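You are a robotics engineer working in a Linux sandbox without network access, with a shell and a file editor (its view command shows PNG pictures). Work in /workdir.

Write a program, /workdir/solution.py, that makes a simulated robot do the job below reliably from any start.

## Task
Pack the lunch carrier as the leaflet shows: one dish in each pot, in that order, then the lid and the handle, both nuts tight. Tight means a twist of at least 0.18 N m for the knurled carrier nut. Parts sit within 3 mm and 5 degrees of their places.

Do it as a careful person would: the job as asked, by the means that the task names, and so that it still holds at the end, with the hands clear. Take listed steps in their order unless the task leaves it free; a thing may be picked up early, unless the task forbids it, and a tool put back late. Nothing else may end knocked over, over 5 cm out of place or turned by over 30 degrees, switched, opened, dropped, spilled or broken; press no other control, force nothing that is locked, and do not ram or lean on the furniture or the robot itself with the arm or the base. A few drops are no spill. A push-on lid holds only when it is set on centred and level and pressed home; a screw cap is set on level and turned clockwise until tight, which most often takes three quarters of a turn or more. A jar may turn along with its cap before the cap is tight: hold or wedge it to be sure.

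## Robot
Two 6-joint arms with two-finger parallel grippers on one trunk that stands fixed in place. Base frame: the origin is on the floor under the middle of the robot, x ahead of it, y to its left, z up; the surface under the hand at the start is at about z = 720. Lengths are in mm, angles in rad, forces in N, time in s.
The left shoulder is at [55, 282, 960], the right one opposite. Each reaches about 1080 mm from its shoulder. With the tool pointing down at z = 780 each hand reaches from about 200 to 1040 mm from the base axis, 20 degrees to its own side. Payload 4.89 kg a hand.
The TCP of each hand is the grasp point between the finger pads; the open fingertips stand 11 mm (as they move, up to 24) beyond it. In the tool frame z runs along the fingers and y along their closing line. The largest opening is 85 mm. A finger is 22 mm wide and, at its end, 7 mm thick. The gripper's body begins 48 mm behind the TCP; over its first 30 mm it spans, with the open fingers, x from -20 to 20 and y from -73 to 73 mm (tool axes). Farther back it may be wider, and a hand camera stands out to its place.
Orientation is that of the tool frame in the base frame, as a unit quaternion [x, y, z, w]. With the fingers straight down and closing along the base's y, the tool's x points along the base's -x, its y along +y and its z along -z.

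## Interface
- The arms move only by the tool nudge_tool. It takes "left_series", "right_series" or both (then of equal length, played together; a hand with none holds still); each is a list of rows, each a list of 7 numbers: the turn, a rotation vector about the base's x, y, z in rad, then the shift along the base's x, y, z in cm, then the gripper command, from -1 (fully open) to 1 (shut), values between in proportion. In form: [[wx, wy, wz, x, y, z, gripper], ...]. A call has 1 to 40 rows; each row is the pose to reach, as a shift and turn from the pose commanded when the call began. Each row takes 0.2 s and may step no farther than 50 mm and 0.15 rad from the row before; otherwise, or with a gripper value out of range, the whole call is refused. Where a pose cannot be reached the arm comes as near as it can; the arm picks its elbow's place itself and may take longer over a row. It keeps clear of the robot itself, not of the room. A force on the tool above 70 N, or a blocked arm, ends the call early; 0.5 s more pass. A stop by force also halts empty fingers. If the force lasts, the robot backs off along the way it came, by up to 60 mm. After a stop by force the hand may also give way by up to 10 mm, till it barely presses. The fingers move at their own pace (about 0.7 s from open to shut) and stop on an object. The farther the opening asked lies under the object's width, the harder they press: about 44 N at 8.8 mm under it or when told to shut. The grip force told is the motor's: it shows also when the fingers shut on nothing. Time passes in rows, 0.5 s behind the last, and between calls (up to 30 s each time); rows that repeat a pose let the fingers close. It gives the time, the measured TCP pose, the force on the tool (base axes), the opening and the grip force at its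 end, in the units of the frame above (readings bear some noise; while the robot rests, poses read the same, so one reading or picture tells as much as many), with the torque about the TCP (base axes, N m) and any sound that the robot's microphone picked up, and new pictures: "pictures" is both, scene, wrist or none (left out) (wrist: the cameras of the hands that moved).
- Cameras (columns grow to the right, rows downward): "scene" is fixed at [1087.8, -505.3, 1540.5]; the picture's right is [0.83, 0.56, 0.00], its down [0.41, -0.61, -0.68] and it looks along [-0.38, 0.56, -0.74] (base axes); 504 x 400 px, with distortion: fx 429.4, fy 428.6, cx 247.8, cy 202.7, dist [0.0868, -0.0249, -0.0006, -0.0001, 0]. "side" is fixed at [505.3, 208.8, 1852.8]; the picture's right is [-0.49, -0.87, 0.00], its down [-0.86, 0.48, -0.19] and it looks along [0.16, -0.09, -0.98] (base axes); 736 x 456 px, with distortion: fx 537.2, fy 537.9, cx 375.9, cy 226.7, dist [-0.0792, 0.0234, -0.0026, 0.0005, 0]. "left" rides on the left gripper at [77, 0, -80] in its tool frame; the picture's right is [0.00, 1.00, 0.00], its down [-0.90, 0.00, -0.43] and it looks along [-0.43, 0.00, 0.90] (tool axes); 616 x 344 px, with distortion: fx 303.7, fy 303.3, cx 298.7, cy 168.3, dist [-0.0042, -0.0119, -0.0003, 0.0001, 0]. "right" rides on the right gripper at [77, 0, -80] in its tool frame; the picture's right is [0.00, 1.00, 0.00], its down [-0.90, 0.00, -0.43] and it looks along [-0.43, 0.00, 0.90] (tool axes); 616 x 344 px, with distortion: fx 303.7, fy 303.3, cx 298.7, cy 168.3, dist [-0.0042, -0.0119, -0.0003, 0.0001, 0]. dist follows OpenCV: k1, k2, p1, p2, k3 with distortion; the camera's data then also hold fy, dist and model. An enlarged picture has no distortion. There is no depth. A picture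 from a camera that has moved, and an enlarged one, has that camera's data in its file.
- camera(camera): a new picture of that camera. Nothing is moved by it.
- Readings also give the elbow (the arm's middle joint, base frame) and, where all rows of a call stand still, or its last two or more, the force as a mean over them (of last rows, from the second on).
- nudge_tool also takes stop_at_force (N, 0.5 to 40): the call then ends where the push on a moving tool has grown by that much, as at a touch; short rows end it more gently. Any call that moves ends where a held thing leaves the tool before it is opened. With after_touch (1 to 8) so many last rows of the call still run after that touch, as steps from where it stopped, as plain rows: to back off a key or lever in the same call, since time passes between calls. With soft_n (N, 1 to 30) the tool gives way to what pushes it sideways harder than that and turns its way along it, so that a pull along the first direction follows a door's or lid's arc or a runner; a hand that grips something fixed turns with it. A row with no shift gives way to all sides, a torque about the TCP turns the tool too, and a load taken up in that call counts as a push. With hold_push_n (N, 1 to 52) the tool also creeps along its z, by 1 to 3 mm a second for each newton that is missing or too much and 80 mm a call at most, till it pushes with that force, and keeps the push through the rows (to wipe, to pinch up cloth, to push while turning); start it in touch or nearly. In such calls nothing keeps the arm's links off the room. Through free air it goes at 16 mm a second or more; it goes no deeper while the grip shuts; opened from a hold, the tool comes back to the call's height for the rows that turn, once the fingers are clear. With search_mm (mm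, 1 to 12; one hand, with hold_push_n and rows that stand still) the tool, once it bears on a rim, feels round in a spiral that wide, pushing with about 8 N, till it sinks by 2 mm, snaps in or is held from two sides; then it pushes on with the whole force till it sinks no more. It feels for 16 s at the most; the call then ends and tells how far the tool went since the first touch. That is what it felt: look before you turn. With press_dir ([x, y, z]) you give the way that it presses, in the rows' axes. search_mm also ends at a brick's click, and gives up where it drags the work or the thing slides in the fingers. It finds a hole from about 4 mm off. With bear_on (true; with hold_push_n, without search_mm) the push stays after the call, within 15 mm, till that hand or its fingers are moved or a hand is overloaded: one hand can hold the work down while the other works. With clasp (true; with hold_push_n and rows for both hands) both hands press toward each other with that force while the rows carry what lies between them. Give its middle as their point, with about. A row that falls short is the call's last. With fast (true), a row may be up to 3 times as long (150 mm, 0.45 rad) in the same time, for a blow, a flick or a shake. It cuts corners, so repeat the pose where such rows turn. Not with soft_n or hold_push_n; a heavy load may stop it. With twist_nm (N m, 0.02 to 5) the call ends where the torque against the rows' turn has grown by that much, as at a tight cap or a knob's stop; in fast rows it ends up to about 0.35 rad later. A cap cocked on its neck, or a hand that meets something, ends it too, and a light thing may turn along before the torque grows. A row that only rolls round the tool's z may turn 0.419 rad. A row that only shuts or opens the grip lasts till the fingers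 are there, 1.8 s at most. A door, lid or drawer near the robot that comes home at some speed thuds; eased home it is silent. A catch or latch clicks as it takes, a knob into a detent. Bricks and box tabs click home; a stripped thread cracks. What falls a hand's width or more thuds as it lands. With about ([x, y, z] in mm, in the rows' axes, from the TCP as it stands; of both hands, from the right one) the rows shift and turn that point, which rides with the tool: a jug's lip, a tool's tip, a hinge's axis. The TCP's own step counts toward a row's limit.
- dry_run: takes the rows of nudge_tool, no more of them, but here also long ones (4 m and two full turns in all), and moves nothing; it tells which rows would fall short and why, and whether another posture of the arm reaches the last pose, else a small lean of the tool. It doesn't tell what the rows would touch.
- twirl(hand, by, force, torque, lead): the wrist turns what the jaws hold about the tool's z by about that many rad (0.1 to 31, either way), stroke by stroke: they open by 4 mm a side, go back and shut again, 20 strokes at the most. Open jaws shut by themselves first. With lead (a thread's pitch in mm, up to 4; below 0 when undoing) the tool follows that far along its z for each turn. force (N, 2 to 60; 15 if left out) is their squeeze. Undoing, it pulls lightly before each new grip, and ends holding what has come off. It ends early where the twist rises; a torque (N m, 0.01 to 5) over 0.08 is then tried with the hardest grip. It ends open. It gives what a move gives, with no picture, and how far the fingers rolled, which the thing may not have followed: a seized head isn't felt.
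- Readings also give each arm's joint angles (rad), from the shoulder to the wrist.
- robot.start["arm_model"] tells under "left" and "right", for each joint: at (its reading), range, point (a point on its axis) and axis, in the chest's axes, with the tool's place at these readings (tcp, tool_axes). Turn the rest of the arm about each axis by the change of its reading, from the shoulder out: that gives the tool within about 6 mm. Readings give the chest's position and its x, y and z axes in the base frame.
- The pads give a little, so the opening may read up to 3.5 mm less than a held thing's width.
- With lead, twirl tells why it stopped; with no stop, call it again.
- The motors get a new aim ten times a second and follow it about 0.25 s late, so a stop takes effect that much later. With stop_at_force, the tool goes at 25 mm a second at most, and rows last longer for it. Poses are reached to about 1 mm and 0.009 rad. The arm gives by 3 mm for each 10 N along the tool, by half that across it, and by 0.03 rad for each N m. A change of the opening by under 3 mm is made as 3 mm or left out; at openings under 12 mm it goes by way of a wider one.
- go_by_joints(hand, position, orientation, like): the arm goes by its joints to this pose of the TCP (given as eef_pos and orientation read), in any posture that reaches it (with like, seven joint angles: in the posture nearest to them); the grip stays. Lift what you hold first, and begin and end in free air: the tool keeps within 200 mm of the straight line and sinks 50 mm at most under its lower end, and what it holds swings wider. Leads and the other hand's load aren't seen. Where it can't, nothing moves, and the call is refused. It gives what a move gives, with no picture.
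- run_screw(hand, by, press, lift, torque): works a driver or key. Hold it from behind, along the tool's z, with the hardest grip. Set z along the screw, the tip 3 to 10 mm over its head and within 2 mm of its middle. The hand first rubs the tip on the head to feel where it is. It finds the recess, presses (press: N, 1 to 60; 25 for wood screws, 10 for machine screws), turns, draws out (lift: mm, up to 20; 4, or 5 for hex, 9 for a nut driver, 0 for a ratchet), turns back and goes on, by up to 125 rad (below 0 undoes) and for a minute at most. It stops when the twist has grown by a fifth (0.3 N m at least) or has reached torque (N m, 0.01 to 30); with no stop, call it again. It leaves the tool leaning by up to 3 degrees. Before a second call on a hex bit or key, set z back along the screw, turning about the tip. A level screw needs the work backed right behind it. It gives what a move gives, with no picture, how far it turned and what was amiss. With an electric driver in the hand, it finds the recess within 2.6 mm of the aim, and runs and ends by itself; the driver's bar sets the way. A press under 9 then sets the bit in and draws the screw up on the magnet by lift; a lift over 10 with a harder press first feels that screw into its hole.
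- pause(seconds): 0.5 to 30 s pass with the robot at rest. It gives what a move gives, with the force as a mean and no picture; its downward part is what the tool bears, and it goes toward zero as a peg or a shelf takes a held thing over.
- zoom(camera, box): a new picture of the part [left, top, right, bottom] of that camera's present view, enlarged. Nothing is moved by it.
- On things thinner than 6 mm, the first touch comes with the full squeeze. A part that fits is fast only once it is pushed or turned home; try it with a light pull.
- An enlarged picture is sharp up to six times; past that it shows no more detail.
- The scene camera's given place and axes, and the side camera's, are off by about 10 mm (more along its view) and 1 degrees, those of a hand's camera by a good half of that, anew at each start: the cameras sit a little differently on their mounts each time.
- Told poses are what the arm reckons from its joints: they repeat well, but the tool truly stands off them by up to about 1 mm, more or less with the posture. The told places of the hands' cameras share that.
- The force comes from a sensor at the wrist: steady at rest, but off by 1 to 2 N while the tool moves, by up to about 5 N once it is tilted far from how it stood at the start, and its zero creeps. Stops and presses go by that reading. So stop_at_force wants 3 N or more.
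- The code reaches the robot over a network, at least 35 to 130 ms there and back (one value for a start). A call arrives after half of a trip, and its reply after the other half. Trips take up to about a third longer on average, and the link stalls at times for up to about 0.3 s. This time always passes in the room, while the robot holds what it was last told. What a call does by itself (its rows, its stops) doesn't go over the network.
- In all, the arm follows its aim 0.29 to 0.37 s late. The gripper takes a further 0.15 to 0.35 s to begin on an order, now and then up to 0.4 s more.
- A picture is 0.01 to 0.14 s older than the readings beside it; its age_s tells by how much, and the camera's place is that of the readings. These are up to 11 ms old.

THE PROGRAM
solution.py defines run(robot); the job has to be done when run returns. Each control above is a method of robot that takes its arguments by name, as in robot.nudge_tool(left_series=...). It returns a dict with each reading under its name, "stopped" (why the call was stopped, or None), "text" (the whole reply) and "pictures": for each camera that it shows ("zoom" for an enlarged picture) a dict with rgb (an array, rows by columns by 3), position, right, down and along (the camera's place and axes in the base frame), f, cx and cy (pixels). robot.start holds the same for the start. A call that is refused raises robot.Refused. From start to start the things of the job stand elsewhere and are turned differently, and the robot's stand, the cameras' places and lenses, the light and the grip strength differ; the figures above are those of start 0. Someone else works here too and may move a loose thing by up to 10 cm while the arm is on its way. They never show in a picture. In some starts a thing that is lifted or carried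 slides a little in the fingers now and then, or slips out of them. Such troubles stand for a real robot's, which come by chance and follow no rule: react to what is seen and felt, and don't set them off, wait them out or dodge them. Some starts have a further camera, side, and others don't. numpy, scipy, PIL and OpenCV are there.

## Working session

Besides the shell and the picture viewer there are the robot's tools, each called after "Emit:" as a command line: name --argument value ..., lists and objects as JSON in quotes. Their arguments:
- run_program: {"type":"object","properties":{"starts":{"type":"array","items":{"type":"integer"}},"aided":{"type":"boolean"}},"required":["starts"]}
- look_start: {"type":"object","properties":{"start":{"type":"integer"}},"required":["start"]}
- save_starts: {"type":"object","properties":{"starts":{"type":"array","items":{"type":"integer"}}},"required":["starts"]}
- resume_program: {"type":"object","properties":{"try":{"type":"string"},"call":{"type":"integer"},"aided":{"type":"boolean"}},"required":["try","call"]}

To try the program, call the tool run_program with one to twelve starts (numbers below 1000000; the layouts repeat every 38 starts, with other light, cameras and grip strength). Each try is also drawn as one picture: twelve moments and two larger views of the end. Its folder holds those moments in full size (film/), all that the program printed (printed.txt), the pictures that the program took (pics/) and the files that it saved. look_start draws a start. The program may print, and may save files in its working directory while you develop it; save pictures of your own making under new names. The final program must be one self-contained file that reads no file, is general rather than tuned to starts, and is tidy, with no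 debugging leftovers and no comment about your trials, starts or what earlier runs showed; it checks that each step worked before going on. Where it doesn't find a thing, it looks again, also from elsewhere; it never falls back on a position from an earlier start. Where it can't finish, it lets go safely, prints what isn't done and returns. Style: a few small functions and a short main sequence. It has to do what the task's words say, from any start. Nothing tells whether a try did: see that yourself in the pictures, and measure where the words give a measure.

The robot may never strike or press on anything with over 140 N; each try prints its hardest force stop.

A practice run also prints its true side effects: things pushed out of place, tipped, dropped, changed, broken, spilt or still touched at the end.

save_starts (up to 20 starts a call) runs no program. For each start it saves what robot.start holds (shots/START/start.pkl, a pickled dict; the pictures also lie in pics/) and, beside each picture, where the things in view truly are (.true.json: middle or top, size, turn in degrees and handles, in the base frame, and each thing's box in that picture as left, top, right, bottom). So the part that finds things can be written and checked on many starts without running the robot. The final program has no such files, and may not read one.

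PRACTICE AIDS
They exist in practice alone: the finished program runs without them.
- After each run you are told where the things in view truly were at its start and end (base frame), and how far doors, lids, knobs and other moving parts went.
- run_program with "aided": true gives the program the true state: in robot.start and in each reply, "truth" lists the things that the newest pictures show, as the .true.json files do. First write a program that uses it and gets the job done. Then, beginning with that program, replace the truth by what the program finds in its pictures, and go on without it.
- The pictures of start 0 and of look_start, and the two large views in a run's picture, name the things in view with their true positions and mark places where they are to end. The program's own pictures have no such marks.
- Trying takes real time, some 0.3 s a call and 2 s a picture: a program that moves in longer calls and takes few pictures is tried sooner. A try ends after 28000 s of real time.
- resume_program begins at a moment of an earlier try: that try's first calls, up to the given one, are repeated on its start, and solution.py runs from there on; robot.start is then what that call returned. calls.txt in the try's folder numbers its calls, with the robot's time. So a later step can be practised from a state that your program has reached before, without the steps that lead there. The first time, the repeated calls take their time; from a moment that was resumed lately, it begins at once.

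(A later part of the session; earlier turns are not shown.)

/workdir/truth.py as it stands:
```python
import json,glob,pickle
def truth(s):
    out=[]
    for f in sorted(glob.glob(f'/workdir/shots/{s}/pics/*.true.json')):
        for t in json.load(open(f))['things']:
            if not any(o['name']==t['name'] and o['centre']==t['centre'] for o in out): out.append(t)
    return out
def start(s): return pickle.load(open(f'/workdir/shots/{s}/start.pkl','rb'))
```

```bash
cd /workdir && cat dev/t65.py; cat dev/lib.py; cat dev/wrap.py; cat dev/build.py; ls runs | tail -30; ls dev | tail -100 | tr '\n' ' '
```

```text
"""offline planning test: python t65.py MODE SEED  (modes: plain, handle, nut, pot, lid, dish)"""
import lib; from lib import *
G=vars(lib); mode=sys.argv[1]; rng=np.random.default_rng(int(sys.argv[2])); np.random.seed(1)
class R: start=pickle.load(open('shots/0/start.pkl','rb'))
steps=[]
def pick(table,hand,part,grasp,start): part.T=start; steps.append('%s%s'%(hand.side[0],np.round(attitude(start@grasp),1).tolist())); G['_g']=grasp
def set_down(hand,part,end):
    steps[-1]+='>%s t%.1f'%(np.round(attitude(end@G['_g']),1).tolist(),tilt(end))
    if part.kind is NUT and 0.3<tilt(end)<2: end=resting(NUT,np.r_[end[:2,3],730],0.72,math.atan2(end[0,2],-end[1,2]))
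    part.T=end
def insert(table,hand,part,seat): part.T=table.frame.T@seat; steps[-1]+=' IN'; G['_p']=part
def release(hand,onto=None):
    if onto: G['_p'].rest_on(onto)
G.update(pick=pick,set_down=set_down,insert=insert,release=release,let_go=lambda t:None,print=lambda *a:steps.append('!'))
Table.see=lambda *a:None
def build(s):
    t=Table(R); ts=truth(s)
    for K in [FRAME,POT,LID,HANDLE,NUT]+DISHES:
        for p,q in zip([p for p in t.parts if p.kind is K],[q for q in ts if q['name'].endswith(K.name)]):
            c=np.array(q['centre'],float); T=turned(math.radians(q['yaw']))
            if q['tilt']>3: T=turned(0 if K is POT else rng.uniform(0,6.28))@turned(-math.radians(q['tilt']),X)@turned(rng.uniform(0,6.28))
            p.T=pose(c)@T@pose(-K.middle)
            if K is FRAME: p.T=pose((*c[:2],729),math.radians(q['yaw'])*Z)
    t.hands[0].wall=max(t.frame.T[1,3]+rng.uniform(570,620),max(p.T[1,3] for p in t.pots if p.known)+120)
    Table.survey=lambda *a:[None]; Table.calibrate=Table.find=lambda *a:None; G['table_end']=lambda v:t.hands[0].wall
    t.take_stock(); return t
def scatter(t,part,lean,reach):
    f=t.frame.T[:3,3]
    for _ in range(500):
        a=rng.uniform(0,6.28); p=part.T[:3,3]+reach*math.sqrt(rng.random())*np.array([math.cos(a),math.sin(a),0]); p[2]=730 if abs(p[0]-f[0]+40)<140 else 720
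        T=resting(part.kind,p,lean,rng.uniform(0,6.28))
        if clearance(solids_of(t.others(part)),apply(T,part.kind.points))>3 and p[0]>f[0]-210 and p[1]<t.hands[0].wall-70 and norm(p[:2]-f[:2])>70: part.T=T; return
bad=0; t0=time.time()
for s in range(38):
    try: t=build(s)
    except Exception as e: print(s,'skip',repr(e)); continue
    left=math.copysign(1,t.frame.T[1,0])
    todo=list(stacking_list(t))+[(n,pose((side*ROD_X,0,NUT_START))) for n,side in zip(t.nuts,(-left,left))]
    for part,seat in todo:
        k=part.kind; steps.clear()
        chosen={'handle':k is HANDLE,'nut':k is NUT,'pot':k is POT,'lid':k is LID,'dish':k in DISHES,'plain':True,'left':part is t.pots[-1]}[mode]
        if not chosen: part.T=t.frame.T@seat; part.rest_on(t.frame); continue
        if mode not in('plain','left'): scatter(t,part,{'handle':1.63,'nut':rng.choice([0,0.72,math.pi])}.get(mode,0),{'nut':130,'handle':100}.get(mode,80))
        was=part.T
        try: pack(t,part,seat); ok=True
        except GiveUp: ok=False; bad+=1; part.T=t.frame.T@seat; part.rest_on(t.frame)
        if not ok or len(steps)>int(sys.argv[3]): print(s,'OK' if ok else 'FAIL',k.name,was[:3,3].round(),'frame',t.frame.T[:2,3],'wall %.0f'%t.hands[0].wall,'up',was[:3,2].round(1),' | '.join(steps[:5]),len(steps),flush=True)
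print(mode,'failures',bad,'%.0fs'%(time.time()-t0))
import sys,glob,pickle,time,os
os.environ.setdefault('OMP_NUM_THREADS','1'); os.environ.setdefault('OPENBLAS_NUM_THREADS','1')
sys.path.insert(0,'/workdir')
for f in sorted(glob.glob('/workdir/src/*.py')): exec(compile(open(f).read(),f,'exec'))
from truth import truth
np.set_printoptions(precision=2,suppress=True,linewidth=200)
class FakeHand:
    def __init__(s): s.mount=np.eye(4); s.wood=np.zeros(3)
def kind_of(name):
    for k in [FRAME,POT,LID,HANDLE,NUT]+DISHES:
        if name.endswith(k.name): return k
def tpose(t): return pose([*t['centre'][:2],t['centre'][2]-t['size'][2]/2],Z*math.radians(t['yaw']))
def load6(run):
    hands={'left':FakeHand(),'right':FakeHand()}; out=[]
    for e in pickle.load(open(run+'/log.pkl','rb')):
        pic=dict(e['pic']); pic['rgb']=cv2.imdecode(pic['rgb'],1)
        if e['tag']=='pair':
            k=norm(np.array(e['t']['centre'])-pic['position'])/pic['f']/float(os.environ.get('MMPX',0.42))
            if k<1:
                pic['rgb']=cv2.resize(pic['rgb'],None,fx=k,fy=k,interpolation=cv2.INTER_AREA); pic['f']*=k; pic['cx']=(pic['cx']+.5)*k-.5; pic['cy']=(pic['cy']+.5)*k-.5
        h=hands[e['side']]; h.T=np.eye(4); h.T[:3,:3]=e['R']; h.T[:3,3]=e['p']; h.width=e['w']
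        v=View(pic,h); v.rgb=pic['rgb']; v.tag,v.t,v.side=e['tag'],e['t'],e['side']; out.append(v)
    return out
def draw(kind,T,v,scale=1,im=None):
    if im is None: im=cv2.resize(v.rgb,None,fx=scale,fy=scale,interpolation=cv2.INTER_CUBIC)
    for p in trace(kind,T,v)[1]: cv2.circle(im,tuple(np.round(((p+.5)*scale-.5)*16).astype(int)),12,(255,0,255),-1,cv2.LINE_AA,4)
    return im
def tile(ims,out,cols=3):
    h=max(i.shape[0] for i in ims); w=max(i.shape[1] for i in ims)
    W=np.zeros((h*((len(ims)+cols-1)//cols),w*cols,3),np.uint8)
    for k,i in enumerate(ims): W[h*(k//cols):h*(k//cols)+i.shape[0],w*(k%cols):w*(k%cols)+i.shape[1]]=i
    if os.path.exists(out): os.remove(out)
    cv2.imwrite(out,W[...,::-1])
def loadlog(run):
    L=pickle.load(open('/workdir/runs/'+run+'/log.pkl','rb')); cache={}
    def view(n,mount,hidden):
        pic=dict(L['pix'][n]); pic['rgb']=cv2.imdecode(pic['rgb'],1)
        h=FakeHand(); h.T,h.width,h.mount,h.side=pic['T'],pic['width'],mount,pic['side']
        v=View(pic,h); v.rgb=pic['rgb']; v.hidden_by=hidden; v.n=n; return v
    for e in L['log']:
        e['get']=lambda e=e:[view(*x) for x in e['views']]; e['run']=run; e['K']=kind_of(e['kind']); e['n']=e['views'][-1][0]
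        ts=[t for t in e['truth'] if t['name'].endswith(e['kind'])]
        e['t']=min(ts,key=lambda t:norm(apply(e['T'],e['K'].middle)-t['centre'])) if ts else None
    return L['log']
def crop(kind,T,v,size=400,marks=True,pad=1.35):
    p=v.project(apply(T,kind.points)); c=(p.max(0)+p.min(0))/2; r=(p.max(0)-p.min(0)).max()/2*pad; k=size/2/r
    im=cv2.warpAffine(v.rgb,np.array([[k,0,size/2-k*c[0]],[0,k,size/2-k*c[1]]]),(size,size),flags=cv2.INTER_CUBIC)
    if marks:
        for q in trace(kind,T,v)[1]: cv2.circle(im,tuple(np.round(((q-c)*k+size/2)*16).astype(int)),20,(255,0,255),-1,cv2.LINE_AA,4)
    return im


# ================= development wrapper =================
import pickle as _pickle, time as _time, sys as _sys
np.set_printoptions(precision=2, suppress=True, linewidth=200)
_S = dict(clock=0, calls=0, pics=0, truth=[], log=[], table=None)
_F = open('log.txt', 'w'); _print = print
def _log(*a): _print('[%4d %5.0f p%d]' % (_S['calls'], _S['clock'], _S['pics']), *a, file=_F); _F.flush()
def print(*a):
    _log('>>>', *a); _print('[%d]' % _S['calls'], *a); e = _sys.exc_info()[1]
    if e is not None and not isinstance(e, (Trouble, GiveUp)):
        import traceback; _print(traceback.format_exc())
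class _Spy:
    def __init__(s, r): s._r = r; s.start = r.start; s.Refused = r.Refused
    def __getattr__(s, n):
        def call(**kw):
            r = getattr(s._r, n)(**kw); _S['calls'] += 1; _S['clock'] = r.get('clock', _S['clock']); _S['last'] = r
            if r.get('pictures'): _S['pics'] += 1; _S['truth'] = r.get('truth', [])
            extra = [l for l in r['text'].split('\n') if l and not l.startswith(('left_', 'right_', 'chest', 'clock', 'left j', 'right j', 'stopped'))] if n == 'nudge_tool' else []
            if r.get('stopped') or extra:
                side = 'left' if 'left_series' in kw else 'right'
                _log('   stop', side, (r.get('stopped') or '')[:60], r[side + '_eef_pos'], r[side + '_wrist_force'], r[side + '_grip_width'], str(extra)[:150])
            return r
        return call
def _err(kind, T):
    c = apply(T, kind.middle); ts = [t for t in _S['truth'] if t['name'].endswith(kind.name)]
    s = '%s yaw %.1f tilt %.1f' % (T[:3, 3].round(1), math.degrees(math.atan2(T[1, 0], T[0, 0])), math.degrees(tilt(T)))
    if not ts: return s
    t = min(ts, key=lambda t: norm(c - t['centre']))
    return s + ' ERR %s yaw %.1f tilt %.1f' % ((c - t['centre']).round(1), (math.degrees(math.atan2(T[1, 0], T[0, 0])) - t['yaw'] + 90) % 180 - 90 if kind.eared else 0, math.degrees(tilt(T)) - t['tilt'])
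_View = View.__init__
def _vi(s, picture, hand):
    _View(s, picture, hand); s.n = _S['calls']
    _S.setdefault('pix', {})[s.n] = dict(picture, rgb=cv2.imencode('.png', picture['rgb'])[1], side=hand.side, T=hand.T, width=hand.width)
View.__init__ = _vi
def _keep(tag, kind, views, T0, T, score):
    _S['log'].append(dict(tag=tag, kind=kind.name, views=[(v.n, v.hand.mount, v.hidden_by) for v in views], T0=T0, T=T, score=score, truth=_S['truth']))
_recognise = recognise
def recognise(kind, views, guess, *a):
    t0 = _time.process_time(); T, score = _recognise(kind, views, guess, *a); _keep('rec', kind, views, guess, T, score)
    _log(' see', kind.name, views[0].hand.side, 'match %.2f' % score, _err(kind, T), '%.1fs' % (_time.process_time() - t0)); return T, score
_cal = Hand.calibrate
def _calibrate(s, kind, foot):
    ok = _cal(s, kind, foot); _log('calibrate', s.side, kind.name, foot, ok, s.mount[:3, 3], np.degrees(rotvec(s.mount))); return ok
Hand.calibrate = _calibrate
_pinch = pinch
def pinch(hand, part, at):
    n = _S['calls']; _S['mf'] = []
    try: _pinch(hand, part, at)
    finally: _log('   pinch', part.kind.name, 'opening %.1f' % hand.opening, 'width', hand.width, 'forces', np.round(_S['mf'], 2), 'short %.1f' % (distance(hand.T, at) - 12), 'calls', _S['calls'] - n)
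_mean_force = Hand.mean_force
def _mf(s):
    f = _mean_force(s); _S.setdefault('mf', []).append(f); return f
Hand.mean_force = _mf
_plausible = plausible
def plausible(kind, views, T):
    ok = _plausible(kind, views, T)
    if not ok: _log('   implausible', kind.name)
    return ok
_plan = plan
def plan(table, part, goals, *a):
    t0 = _time.process_time(); c = _plan(table, part, goals, *a)
    _log('PLAN', part.kind.name, len(goals), c and (c[0].side, attitude(c[2] @ c[1]), attitude(c[3] @ c[1])), '%.1fs' % (_time.process_time() - t0)); return c
_match = match
def match(kind, views, T, *a):
    q = _match(kind, views, T, *a); who = _sys._getframe(1).f_code.co_name
    if who in ('held_pose', 'fit_carrier', 'calibrate', 'measure'):
        _keep(who, kind, views, T, T, q); _S.setdefault('q', []).append('%s %.2f' % (kind.name, q))
        if who in ('measure',): _log('  ', who, kind.name, '%.2f' % q, _err(kind, T))
    return q
_check_load = check_load
def check_load(table, hand, part):
    a, b = part.local, table.frame.T; _S['q'] = []
    try: _check_load(table, hand, part)
    finally: _log('   load', _S['q'][-2:], 'w', hand.width, hand.force, 'd', (part.local - a)[:3, 3], np.degrees(rotvec(inv(a) @ part.local)), 'frame d', (table.frame.T - b)[:2, 3], '|', _err(part.kind, part.T).split('ERR')[-1], '|', _err(FRAME, table.frame.T).split('ERR')[-1])
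_release = release
def release(hand, onto=None):
    part = hand.load; _log('   release', part.kind.name, (inv(onto.T) @ part.T)[:3, 3] if onto else part.T[:3, 3], 'gf', _S['last'].get(hand.side + '_grip_force')); _release(hand, onto)
def _state(table):
    idx = {id(p): i for i, p in enumerate(table.parts)}
    return dict(parts=[(p.local, idx.get(id(p.on))) for p in table.parts], pots=[idx[id(p)] for p in table.pots], nuts=[idx[id(p)] for p in table.nuts],
                hands=[(h.mount, h.wood, h.opening) for h in table.hands], flat=table.flat_places)
_pack = pack
def pack(table, part, seat):
    if part.on is table.frame and _RESUME: part.seat = seat; return
    _S.setdefault('states', {})[_S['calls']] = _state(table); _log('PACK', part.kind.name); _pack(table, part, seat); _S['states'][_S['calls']] = _state(table)
_tighten = Turner.tighten; _twist = Turner.twist
def _tw(s, a):
    m = _twist(s, a); _S['tw'].append(m); return m
def _ti(s):
    _S['tw'] = []
    try: _tighten(s)
    finally: _log('tighten', s.hand.side, 'strokes', getattr(s, 'n', 0), ' '.join('%.2f' % (m - _S['tw'][0]) for m in _S['tw'][1:]), s.tight)
    if s.tight: print('tight', s.hand.side, getattr(s, 'n', 0), '%.2f' % (max(_S['tw']) - _S['tw'][0]))
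    s.n = getattr(s, 'n', 0) + (len(_S['tw']) - 1) / 25
_down = Turner.run_down
def _rd(s): _down(s); s.n = getattr(s, 'n', 0) + 1
Turner.twist, Turner.tighten, Turner.run_down = _tw, _ti, _rd
_measure = Table.measure
def _me(s, part, views):
    T, q = _measure(s, part, views)
    if s.mark(part) is not part: _log('   carrier %.2f' % q, _err(FRAME, T))
    return T, q
Table.measure = _me
_turn_nuts = turn_nuts
def turn_nuts(table):
    _S.setdefault('states', {})[_S['calls']] = _state(table); _log('TURN'); _turn_nuts(table)
_fasten = fasten
def fasten(table):
    _S.setdefault('states', {})[_S['calls']] = _state(table); _log('FASTEN'); _fasten(table); _log('nuts', [n.local[:3, 3] for n in table.nuts])
_stock = Table.take_stock
def _take_stock(table):
    _S['table'] = table
    if not _RESUME: return _stock(table)
    st = _pickle.loads(_RESUME)
    for p, (local, on) in zip(table.parts, st['parts']): p.local, p.on = (None if local is None else np.array(local)), None if on is None else table.parts[on]
    table.pots, table.nuts = [table.parts[i] for i in st['pots']], [table.parts[i] for i in st['nuts']]
    for h, (m, w, o) in zip(table.hands, st['hands']): h.mount, h.wood, h.opening = np.array(m), np.array(w), o
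    feet = table.flat_places = [np.array(T) if np.ndim(T) == 1 else np.array(T)[:3, 3] for T in st['flat']]
    if len(feet) < 10: table.flat_places = feet + [place for ends in combinations(feet, 2) for place in np.linspace(*ends, 7)[1:-1]]
Table.take_stock = _take_stock
_run = run
def run(robot):
    if _RESUME:
        for k, v in _pickle.loads(_START).items(): robot.start.setdefault(k, v)
        if 'left' not in (robot.start.get('pictures') or {}) or 'right' not in robot.start['pictures']:
            robot.start['pictures'] = {s: robot.camera(camera=s)['pictures'][s] for s in ('left', 'right')}
    try: _run(_Spy(robot))
    finally:
        print('END %.0f s' % _S['clock']); _pickle.dump({k: _S.get(k) for k in ('log', 'pix', 'states')}, open('log.pkl', 'wb'))
"""build.py [dev [RUN CALL]] : concatenates src into solution.py"""
import sys,glob,pickle,numpy as np
s=''.join(open(f).read() for f in sorted(glob.glob('/workdir/src/*.py')))
if len(sys.argv)>1:
    s+=open('/workdir/dev/wrap.py').read(); res=st=None
    def plain(x):
        if isinstance(x,np.ndarray): return x.tolist()
        if isinstance(x,dict): return {k:plain(v) for k,v in x.items()}
        if isinstance(x,(list,tuple)): return [plain(v) for v in x]
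        return x
    if len(sys.argv)>3:
        res=pickle.dumps(plain(pickle.load(open(f'/workdir/runs/{sys.argv[2]}/log.pkl','rb'))['states'][int(sys.argv[3])]))
        s0=pickle.load(open('/workdir/shots/0/start.pkl','rb')); st=pickle.dumps({k:s0[k] for k in('arm_model','chest position')})
    s+=f'_RESUME={res!r}\n_START={st!r}\n'
    if len(sys.argv)>4: s+=open(sys.argv[4]).read()
open('/workdir/solution.py','w').write(s); compile(s,'solution.py','exec'); print(len(s.split('\n')),'lines')
039_start196
040_start196
041_start196
042_start196
043_start196
044_start196
045_start237
045_start238
045_start239
045_start240
045_start241
045_start242
045_start248
045_start256
045_start257
045_start258
045_start262
045_start264
046_start191
046_start196
046_start208
046_start238
046_start240
046_start241
046_start242
046_start256
046_start257
046_start258
046_start262
046_start264
ex2.py ex3.py ex4.py ex5.py ex6.py ex7.py ex8.py g1.py g2.py g3.py lib.py m1.py p30.py p31.py p32.py p33.py p34.py p35.py p36.py p41.py p46.py p47.py p48.py shape.py shape2.py sheet.py sub.py t1.py t10.py t11.py t12.py t13.py t14.py t15.py t16.py t17.py t18.py t19.py t2.py t20.py t21.py t22.py t23.py t24.py t25.py t26.py t3.py t30.py t31.py t32.py t33.py t34.py t35.py t36.py t37.py t38.py t39.py t4.py t40.py t41.py t42.py t43.py t5.py t50.py t6.py t60.py t61.py t62.py t63.py t64.pkl t64.py t65.py t66.py t67.py t68.py t69.py t7.py t70.py t71.py t8.py t9.py vis0.py wrap.py x1.py x10.py x11.py x12.py x13.py x14.py x15.py x16.py x2.py x3.py x4.py x5.py x6.py x7.py x8.py x9.py xbase.py 
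```

```bash
cd /workdir && ls runs/045_start237 runs/045_start237/pics | head -20; head -c 1500 runs/045_start237/calls.txt; echo; grep -h "pinch" runs/045*/log.txt | cut -c1-150 | sort -k5,6 | head -80
```

```text
runs/045_start237:
calls.txt
film
film.png
log.pkl
log.txt
pics
printed.txt
solution.py

runs/045_start237/pics:
000_left.json
000_left.png
000_right.json
000_right.png
000_scene.json
000_scene.png
000_side.json
000_side.png
003_zoom.json
1 1.9 s nudge_tool
2 3.3 s nudge_tool
3 3.4 s zoom
4 5.5 s nudge_tool
5 5.5 s zoom
6 8.0 s nudge_tool
7 10.1 s nudge_tool
8 10.2 s zoom
9 12.0 s nudge_tool
10 12.1 s zoom
11 14.0 s nudge_tool
12 14.0 s zoom
13 15.9 s nudge_tool
14 17.0 s nudge_tool
15 18.1 s nudge_tool
16 18.1 s zoom
17 22.0 s nudge_tool
18 22.1 s zoom
19 26.9 s nudge_tool
20 29.6 s nudge_tool
21 29.7 s zoom
22 33.5 s nudge_tool
23 33.6 s zoom
24 35.3 s nudge_tool
25 35.3 s zoom
26 38.6 s nudge_tool
27 38.7 s zoom
28 44.0 s nudge_tool
29 46.2 s nudge_tool
30 47.3 s nudge_tool
31 48.3 s nudge_tool
32 48.4 s zoom
33 52.3 s nudge_tool
34 52.3 s zoom
35 57.2 s nudge_tool
36 59.9 s nudge_tool
37 60.0 s zoom
38 63.8 s nudge_tool
39 63.9 s zoom
40 65.6 s nudge_tool
41 65.6 s zoom
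42 68.9 s nudge_tool
43 69.0 s zoom
44 75.8 s nudge_tool
45 75.8 s zoom
46 77.7 s nudge_tool
47 77.8 s zoom
48 80.0 s nudge_tool
49 80.1 s zoom
50 82.0 s nudge_tool
51 82.0 s zoom
52 84.7 s nudge_tool
53 84.7 s zoom
54 86.6 s nudge_tool
55 86.7 s zoom
56 88.7 s nudge_tool
57 88.8 s zoom
58 90.6 s nudge_tool
59 90.7 s zoom
60 93.0 s nudge_tool
61 93.0 s zoom
62 94.9 s nudge_tool
63 95.0 s zoom
64 98.5 s nudge_tool
65 100.6 s nudge_tool
66 100.7 s zoom
67 102.5 s nudge_tool
68 102.6 s zoom
69 105.8 s nudge_tool
70 108.2 s nudge_tool
71 108.2 s zoom
72 110.1 s nudge_tool
73 110.2 s zoom
74 113.6 s nudge_tool
75 115.2 s nudge_tool
76 115.3 s zoom
77 117.2 s nudge_tool
78 117.2 s zoom
79 119.1 s nudge_tool
80 119.1 s zoom
81 121.0 s nudge_tool
8
[ 162   239 p58]    pinch corn cake opening 49.8 width 50.0 forces [1.86] short -0.1 calls 10
[ 164   245 p58]    pinch corn cake opening 49.8 width 49.6 forces [2.72] short 0.0 calls 10
[ 168   265 p60]    pinch corn cake opening 49.8 width 49.6 forces [2.84] short -0.2 calls 10
[ 169   278 p60]    pinch corn cake opening 49.8 width 49.6 forces [2.04] short -0.4 calls 10
[ 170   276 p62]    pinch corn cake opening 49.8 width 49.5 forces [2.28] short -0.4 calls 10
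[ 172   273 p58]    pinch corn cake opening 49.0 width 47.7 forces [0.04 1.58] short -0.1 calls 20
[ 172   279 p62]    pinch corn cake opening 49.8 width 49.7 forces [2.7] short 0.3 calls 10
[ 178   291 p66]    pinch corn cake opening 49.8 width 49.2 forces [2.32] short 0.2 calls 10
[ 184   274 p58]    pinch corn cake opening 48.2 width 46.3 forces [0.1  0.7  1.86] short -0.4 calls 31
[ 214   381 p81]    pinch corn cake opening 49.8 width 49.5 forces [2.08] short 0.0 calls 10
[ 215   340 p71]    pinch corn cake opening 49.0 width 48.2 forces [3.2] short -0.2 calls 10
[ 220   336 p71]    pinch corn cake opening 49.0 width 49.6 forces [5.48] short -0.8 calls 10
[ 231   366 p88]    pinch corn cake opening 49.8 width 48.8 forces [3.38] short -0.3 calls 10
[ 233   421 p84]    pinch corn cake opening 49.8 width 49.6 forces [2.16] short -0.4 calls 10
[ 411   626 p118]    pinch flan opening 48.0 width 48.8 forces [1.44] short 0.4 calls 10
[ 419   687 p120]    pinch flan opening 48.0 width 48.1 forces [1.86] short -0.1 calls 10
[ 435   714 p118]    pinch flan opening 47.2 width 47.7 forces [1.08 1.3 ] short -0.3 calls 21
[ 446   760 p126]    pinch flan opening 48.0 width 45.9 forces [3.16] short 0.5 calls 10
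[ 479   749 p148]    pinch flan opening 48.0 width 47.2 forces [2.42] short -0.0 calls 10
[ 482   791 p146]    pinch flan opening 48.0 width 48.9 forces [1.36] short -0.6 calls 10
[ 486   780 p131]    pinch flan opening 47.2 width 46.4 forces [1.26 2.78] short -0.6 calls 21
[ 549   903 p161]    pinch flan opening 48.0 width 48.0 forces [1.62] short -0.2 calls 10
[ 700  1074 p200]    pinch flan opening 47.2 width 46.8 forces [1.14 2.14] short 0.4 calls 21
[ 795  1274 p192]    pinch flan opening 48.0 width 48.0 forces [2.42] short -0.1 calls 10
[ 246   372 p78]    pinch pork patty opening 51.5 width 51.6 forces [1.98] short 0.2 calls 10
[ 249   380 p78]    pinch pork patty opening 51.5 width 51.6 forces [1.38] short 0.2 calls 10
[ 253   418 p80]    pinch pork patty opening 51.5 width 51.6 forces [1.76] short -0.8 calls 10
[ 254   417 p82]    pinch pork patty opening 51.5 width 51.9 forces [1.76] short -0.5 calls 10
[ 256   416 p78]    pinch pork patty opening 51.5 width 52.1 forces [1.38] short -0.1 calls 10
[ 277   464 p86]    pinch pork patty opening 51.5 width 51.5 forces [0.8  1.56] short -0.2 calls 25
[ 310   499 p91]    pinch pork patty opening 50.7 width 50.8 forces [0.78 1.82] short -0.1 calls 21
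[ 315   501 p108]    pinch pork patty opening 51.5 width 51.9 forces [2.02] short -0.3 calls 10
[ 316   550 p102]    pinch pork patty opening 50.7 width 51.1 forces [1.28 1.44] short -0.4 calls 21
[ 317   565 p104]    pinch pork patty opening 51.5 width 51.9 forces [1.62] short -0.6 calls 10
[ 318   478 p94]    pinch pork patty opening 49.9 width 49.9 forces [1.16 0.02] short -2.4 calls 26
[ 367   592 p106]    pinch pork patty opening 49.9 width 50.0 forces [1.28 0.1  0.04] short -0.2 calls 32
[ 407   615 p120]    pinch pork patty opening 49.9 width 50.4 forces [0.06 0.06] short -7.8 calls 25
[ 425   686 p115]    pinch pork patty opening 49.9 width 50.0 forces [0.04 0.56 0.  ] short -0.1 calls 31
[ 482   780 p124]    pinch pork patty opening 49.9 width 50.0 forces [0.04 0.1  0.06] short -0.1 calls 30
[ 493   754 p151]    pinch pork patty opening 51.5 width 51.5 forces [1.72] short -0.3 calls 10
[ 539   872 p133]    pinch pork patty opening 49.9 width 50.0 forces [0.06 0.12 0.06] short 0.2 calls 30
[ 587   952 p142]    pinch pork patty opening 50.7 width 51.2 forces [1.2  1.82] short 0.3 calls 21
[ 327   497 p98]    pinch sauce tub opening 47.0 width 48.0 forces [4.02] short 0.4 calls 8
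[ 335   551 p102]    pinch sauce tub opening 47.0 width 48.0 forces [3.36] short -0.4 calls 8
[ 335   553 p100]    pinch sauce tub opening 47.0 width 48.1 forces [3.28] short 0.0 calls 8
[ 339   556 p98]    pinch sauce tub opening 47.0 width 48.1 forces [3.78] short -0.7 calls 8
[ 360   546 p102]    pinch sauce tub opening 47.0 width 48.0 forces [4.48] short -0.0 calls 8
[ 363   617 p106]    pinch sauce tub opening 47.0 width 47.9 forces [3.78] short 0.3 calls 8
[ 391   630 p111]    pinch sauce tub opening 47.0 width 47.5 forces [3.84] short -0.8 calls 8
[ 396   625 p128]    pinch sauce tub opening 47.0 width 47.6 forces [4.04] short -0.1 calls 8
[ 425   718 p131]    pinch sauce tub opening 47.0 width 48.0 forces [5.56] short -0.2 calls 8
[ 468   779 p141]    pinch sauce tub opening 47.0 width 48.0 forces [3.32] short 0.3 calls 8
[ 574   879 p171]    pinch sauce tub opening 47.0 width 48.1 forces [3.84] short 0.4 calls 8
[ 669  1084 p162]    pinch sauce tub opening 47.0 width 48.0 forces [2.62] short 0.2 calls 8
[ 713  1149 p172]    pinch sauce tub opening 47.0 width 47.6 forces [5.22] short -0.1 calls 8
```

```bash
cd /workdir && cat dev/x16.py; grep -h "pinch\|wedge\|air" runs/046*/log.txt | cut -c1-170 | head -120
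```

```text
def _trial(name, table, f):
    _log('=====', name)
    try: f()
    except (Trouble, GiveUp) as e: print(name, 'ended:', e)
    except Exception as e: print(name, 'crashed:', e)
    for _ in range(2):
        with suppress(Trouble): let_go(table); break
def _again(table, part, f, tries=6):
    for i in range(tries):
        try:
            let_go(table); table.see(part); 
            if f(0.7 * max(i - 2, 0)): return
        except Trouble as e: print('again:', e)
    raise Trouble('ran out of tries')
def _here(table, part, daring=0):
    part.grip = part.kind.grip
    c = plan(table, part, [part.T], LIFT, daring)
    if not c: raise Trouble('no plan')
    return c
def _dents(table, part):
    table.see(part); T0 = part.T; out = []; grip = part.grip
    solids = solids_of(table.others(part)); hand, grasp, start, _ = _here(table, part); table.call_on(hand)
    for a in (0, math.pi / 2, math.pi / 4, -math.pi / 4):
        Ts = [nearest_spin(part.kind, part.T, start) @ turned(a + b) for b in (0, math.pi)]
        cs = [(awkwardness(hand, part, solids, T, grip.pose(*w), LIFT) + 2 * abs(w[2]), T, grip.pose(*w)) for T in Ts for w in grip.ways]
        c, T, g = min(cs, key=lambda c: c[0])
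        if c == math.inf: out.append('skip'); continue
        hand.grip(grip.wide if clearance(solids, apply(T @ g, gripper(grip.wide)[1])) > 3 else grip.loose)
        hand.travel(backed(T @ g, APPROACH)); v = hand.look(part.points).behind(table.others(part))
        T = fit(part.kind, [v], T, free=(0, 0, 0, 1, 1, 0)); _keep('dent', part.kind, [v], T, T, 0)
        hand.go(backed(T @ g, 32)); hand.go(T @ g, step=3, touch=4); hand.grip(grip.loose)
        hand.close_gently(grip.width, grip.squeeze); low = hand.T
        hand.go(raised(low, 12), step=4); f = hand.mean_force(); out.append('%.2f@%.1f' % (f, hand.width))
        if f > EMPTY: hand.go(low, step=3, touch=3)
        hand.grip(grip.loose); hand.go(backed(T @ g, APPROACH)); part.T = T
    v = hand.look(part.points).behind(table.others(part)); _keep('dent', part.kind, [v], T, T, 0)
    print('DENTS', part.kind.name, ' '.join(out))
def _wedges(table, part):
    for gap in (52.5, 52.0, 51.5):
        let_go(table)
        try: table.see(part)
        except Trouble: pass
        hand, g, T, _ = _here(table, part); table.call_on(hand); part.pinches += 1; part.T = T; grip = part.grip; at = T @ g
        hand.grip(grip.loose); hand.travel(backed(at, APPROACH)); hand.go(backed(at, 32)); hand.go(at, step=3, touch=4)
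        hand.go(pose(18 * T[:3, 2]) @ at, step=4, touch=4); hand.close_gently(grip.width, gap); s = 'w %.1f' % hand.width
        for touch in (3, 4, 5):
            if not (hand.go(at, step=1.5, touch=touch) and distance(hand.T, at) > 4): break
            s += ' stop%d@%.1f f%.1f' % (touch, distance(hand.T, at), hand.force); hand.go(pose(18 * T[:3, 2]) @ at, step=4)
        else: print('WEDGE', gap, s, 'blocked'); continue
        s += ' table %.2f' % hand.mean_force(); low = hand.T; hand.go(raised(low, 12), step=4); f = hand.mean_force(); s += ' air %.2f' % f
        if f > EMPTY:
            for h in (220, 25, 220, 25): hand.go(hand.eased(raised(low, h)))
            hand.robot.pause(seconds=10); f = hand.mean_force(); s += ' after %.2f' % f
            if f > EMPTY: hand.go(raised(low, -1), step=2, touch=3); s += ' sag %.1f' % (hand.T[2, 3] - low[2, 3])
        print('WEDGE', gap, 'tilt %.2f' % tilt(T), s); hand.grip(grip.loose); hand.go(backed(hand.T, 40))
def _drop(table, part, roll=0):
    def up(d):
        hand, g, T, _ = _here(table, part, d); pick(table, hand, part, g, T)
        hand.go(hand.eased(raised(hand.T, 140)) @ turned(roll, X)); hand.grip(85); return True
    _again(table, part, up); let_go(table)
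    def fix(d):
        print('  lies', part.kind.name, part.T[:3, 3].round(), 'tilt %.2f' % tilt(part.T))
        part.grip = part.kind.grip
        if tilt(part.T) < 0.3 or part.kind is NUT and plan(table, part, [table.frame.T @ pose((ROD_X, 0, NUT_START))], 30, 0): return True
        restage(table, part, d)
    _again(table, part, fix, 8); print('RECOVERED', part.kind.name)
def _run(robot):
    table = Table(robot); table.take_stock(); print('wall', table.hands[0].wall)
    _trial('pot', table, lambda: pack(table, max(table.pots, key=lambda p: p.T[1, 3]), pose(POT_SEAT * Z)))
    _trial('corn', table, lambda: _dents(table, table.dishes[0]))
    _trial('flan', table, lambda: _dents(table, table.dishes[3]))
    _trial('patty', table, lambda: _wedges(table, table.dishes[1]))
    _trial('handle', table, lambda: _drop(table, table.handle, 0.5))
    _trial('nut', table, lambda: _drop(table, table.nuts[0], 0.4))
    withdraw(table)
[ 339   531 p76] >>> WEDGE 52.5 tilt 0.00 w 52.0 table 0.44 air 0.10
[ 365   571 p78] >>> WEDGE 52.0 tilt 0.00 w 52.0 table 0.94 air 0.06
[ 404   645 p80] >>> WEDGE 51.5 tilt 0.00 w 51.2 stop3@5.4 f1.2 table 1.14 air 1.20 after 1.50 sag -0.4
[ 313   506 p69] >>> WEDGE 52.5 tilt 0.51 w 52.5 table 0.66 air 0.24
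[ 339   546 p71] >>> WEDGE 52.0 tilt 0.54 w 51.6 table 0.68 air 0.22
[ 375   611 p73] >>> WEDGE 51.5 tilt 0.53 w 51.6 table 1.06 air 0.76 after 0.04
[ 329   529 p69] >>> WEDGE 52.5 tilt 0.00 w 51.6 stop3@12.4 f0.0 stop4@12.2 f0.2 table 1.38 air 1.16 after 1.28 sag -0.6
[ 366   597 p71] >>> WEDGE 52.0 tilt 0.00 w 51.1 stop3@4.3 f0.0 table 0.94 air 0.86 after 0.12
[ 405   670 p73] >>> WEDGE 51.5 tilt 0.00 w 51.1 stop3@12.1 f0.1 table 1.36 air 1.44 after 1.44 sag -1.0
[ 367   553 p83] >>> WEDGE 52.5 tilt 0.15 w 52.0 table 0.64 air 0.08
[ 403   620 p85] >>> WEDGE 52.0 tilt 0.13 w 52.0 table 2.72 air 1.32 after 1.66 sag -0.2
[ 442   694 p87] >>> WEDGE 51.5 tilt 0.12 w 50.8 stop3@5.7 f0.5 table 1.18 air 1.42 after 1.28 sag -0.8
[ 323   523 p73] >>> WEDGE 52.5 tilt 0.00 w 51.8 table 0.66 air 0.00
[ 351   569 p75] >>> WEDGE 52.0 tilt 0.00 w 51.1 stop3@4.5 f0.1 table 1.02 air 0.08
[ 392   649 p77] >>> WEDGE 51.5 tilt 0.00 w 51.1 stop3@4.5 f0.3 stop4@4.4 f0.7 table 1.82 air 1.46 after 1.42 sag -0.3
[ 428   788 p108] >>> WEDGE 52.5 tilt 0.00 w 52.4 table 0.24 air 0.00
[ 454   831 p110] >>> WEDGE 52.0 tilt 0.00 w 51.7 table 0.52 air 0.08
[ 481   876 p112] >>> WEDGE 51.5 tilt 0.00 w 51.7 table 0.84 air 0.04
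[ 319   510 p71] >>> WEDGE 52.5 tilt 0.00 w 52.4 table 0.52 air 0.06
[ 345   551 p73] >>> WEDGE 52.0 tilt 0.00 w 51.2 table 0.68 air 0.10
[ 382   620 p75] >>> WEDGE 51.5 tilt 0.00 w 51.2 table 1.04 air 1.04 after 1.04 sag -0.9
[ 374   634 p106] >>> WEDGE 52.5 tilt 0.00 w 52.5 table 0.40 air 0.10
[ 409   699 p108] >>> WEDGE 52.0 tilt 0.00 w 51.6 table 0.72 air 1.00 after 0.06
[ 436   742 p110] >>> WEDGE 51.5 tilt 0.00 w 51.6 table 0.46 air 0.08
[ 315   477 p69] >>> WEDGE 52.5 tilt 0.35 w 52.5 table 0.06 air 0.04
[ 341   517 p71] >>> WEDGE 52.0 tilt 0.35 w 51.5 table 0.84 air 0.10
[ 380   590 p73] >>> WEDGE 51.5 tilt 0.36 w 51.5 stop3@4.2 f0.5 table 1.38 air 1.86 after 1.68 sag -0.4
[ 319   520 p69] >>> WEDGE 52.5 tilt 0.44 w 52.4 table 1.14 air 0.40 after 0.04
[ 355   589 p71] >>> WEDGE 52.0 tilt 0.49 w 51.7 table 1.12 air 1.16 after 1.36 sag -0.1
[ 394   665 p73] >>> WEDGE 51.5 tilt 0.48 w 50.7 stop3@4.7 f0.4 table 1.54 air 1.56 after 1.70 sag -0.3
[ 363   629 p92] >>> WEDGE 52.5 tilt 0.39 w 52.6 table 0.42 air 0.22
[ 389   670 p94] >>> WEDGE 52.0 tilt 0.42 w 51.5 table 0.42 air 0.04
[ 430   750 p96] >>> WEDGE 51.5 tilt 0.39 w 50.7 stop3@7.0 f0.6 stop4@5.5 f0.8 table 2.38 air 2.00 after 2.06 sag -0.2
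[ 329   567 p77] >>> WEDGE 52.5 tilt 0.00 w 52.5 table 0.54 air 0.08
[ 364   634 p79] >>> WEDGE 52.0 tilt 0.00 w 51.2 table 0.92 air 0.94 after 0.04
[ 403   712 p81] >>> WEDGE 51.5 tilt 0.00 w 51.2 stop3@4.1 f0.5 table 1.24 air 1.50 after 1.42 sag -0.7
```

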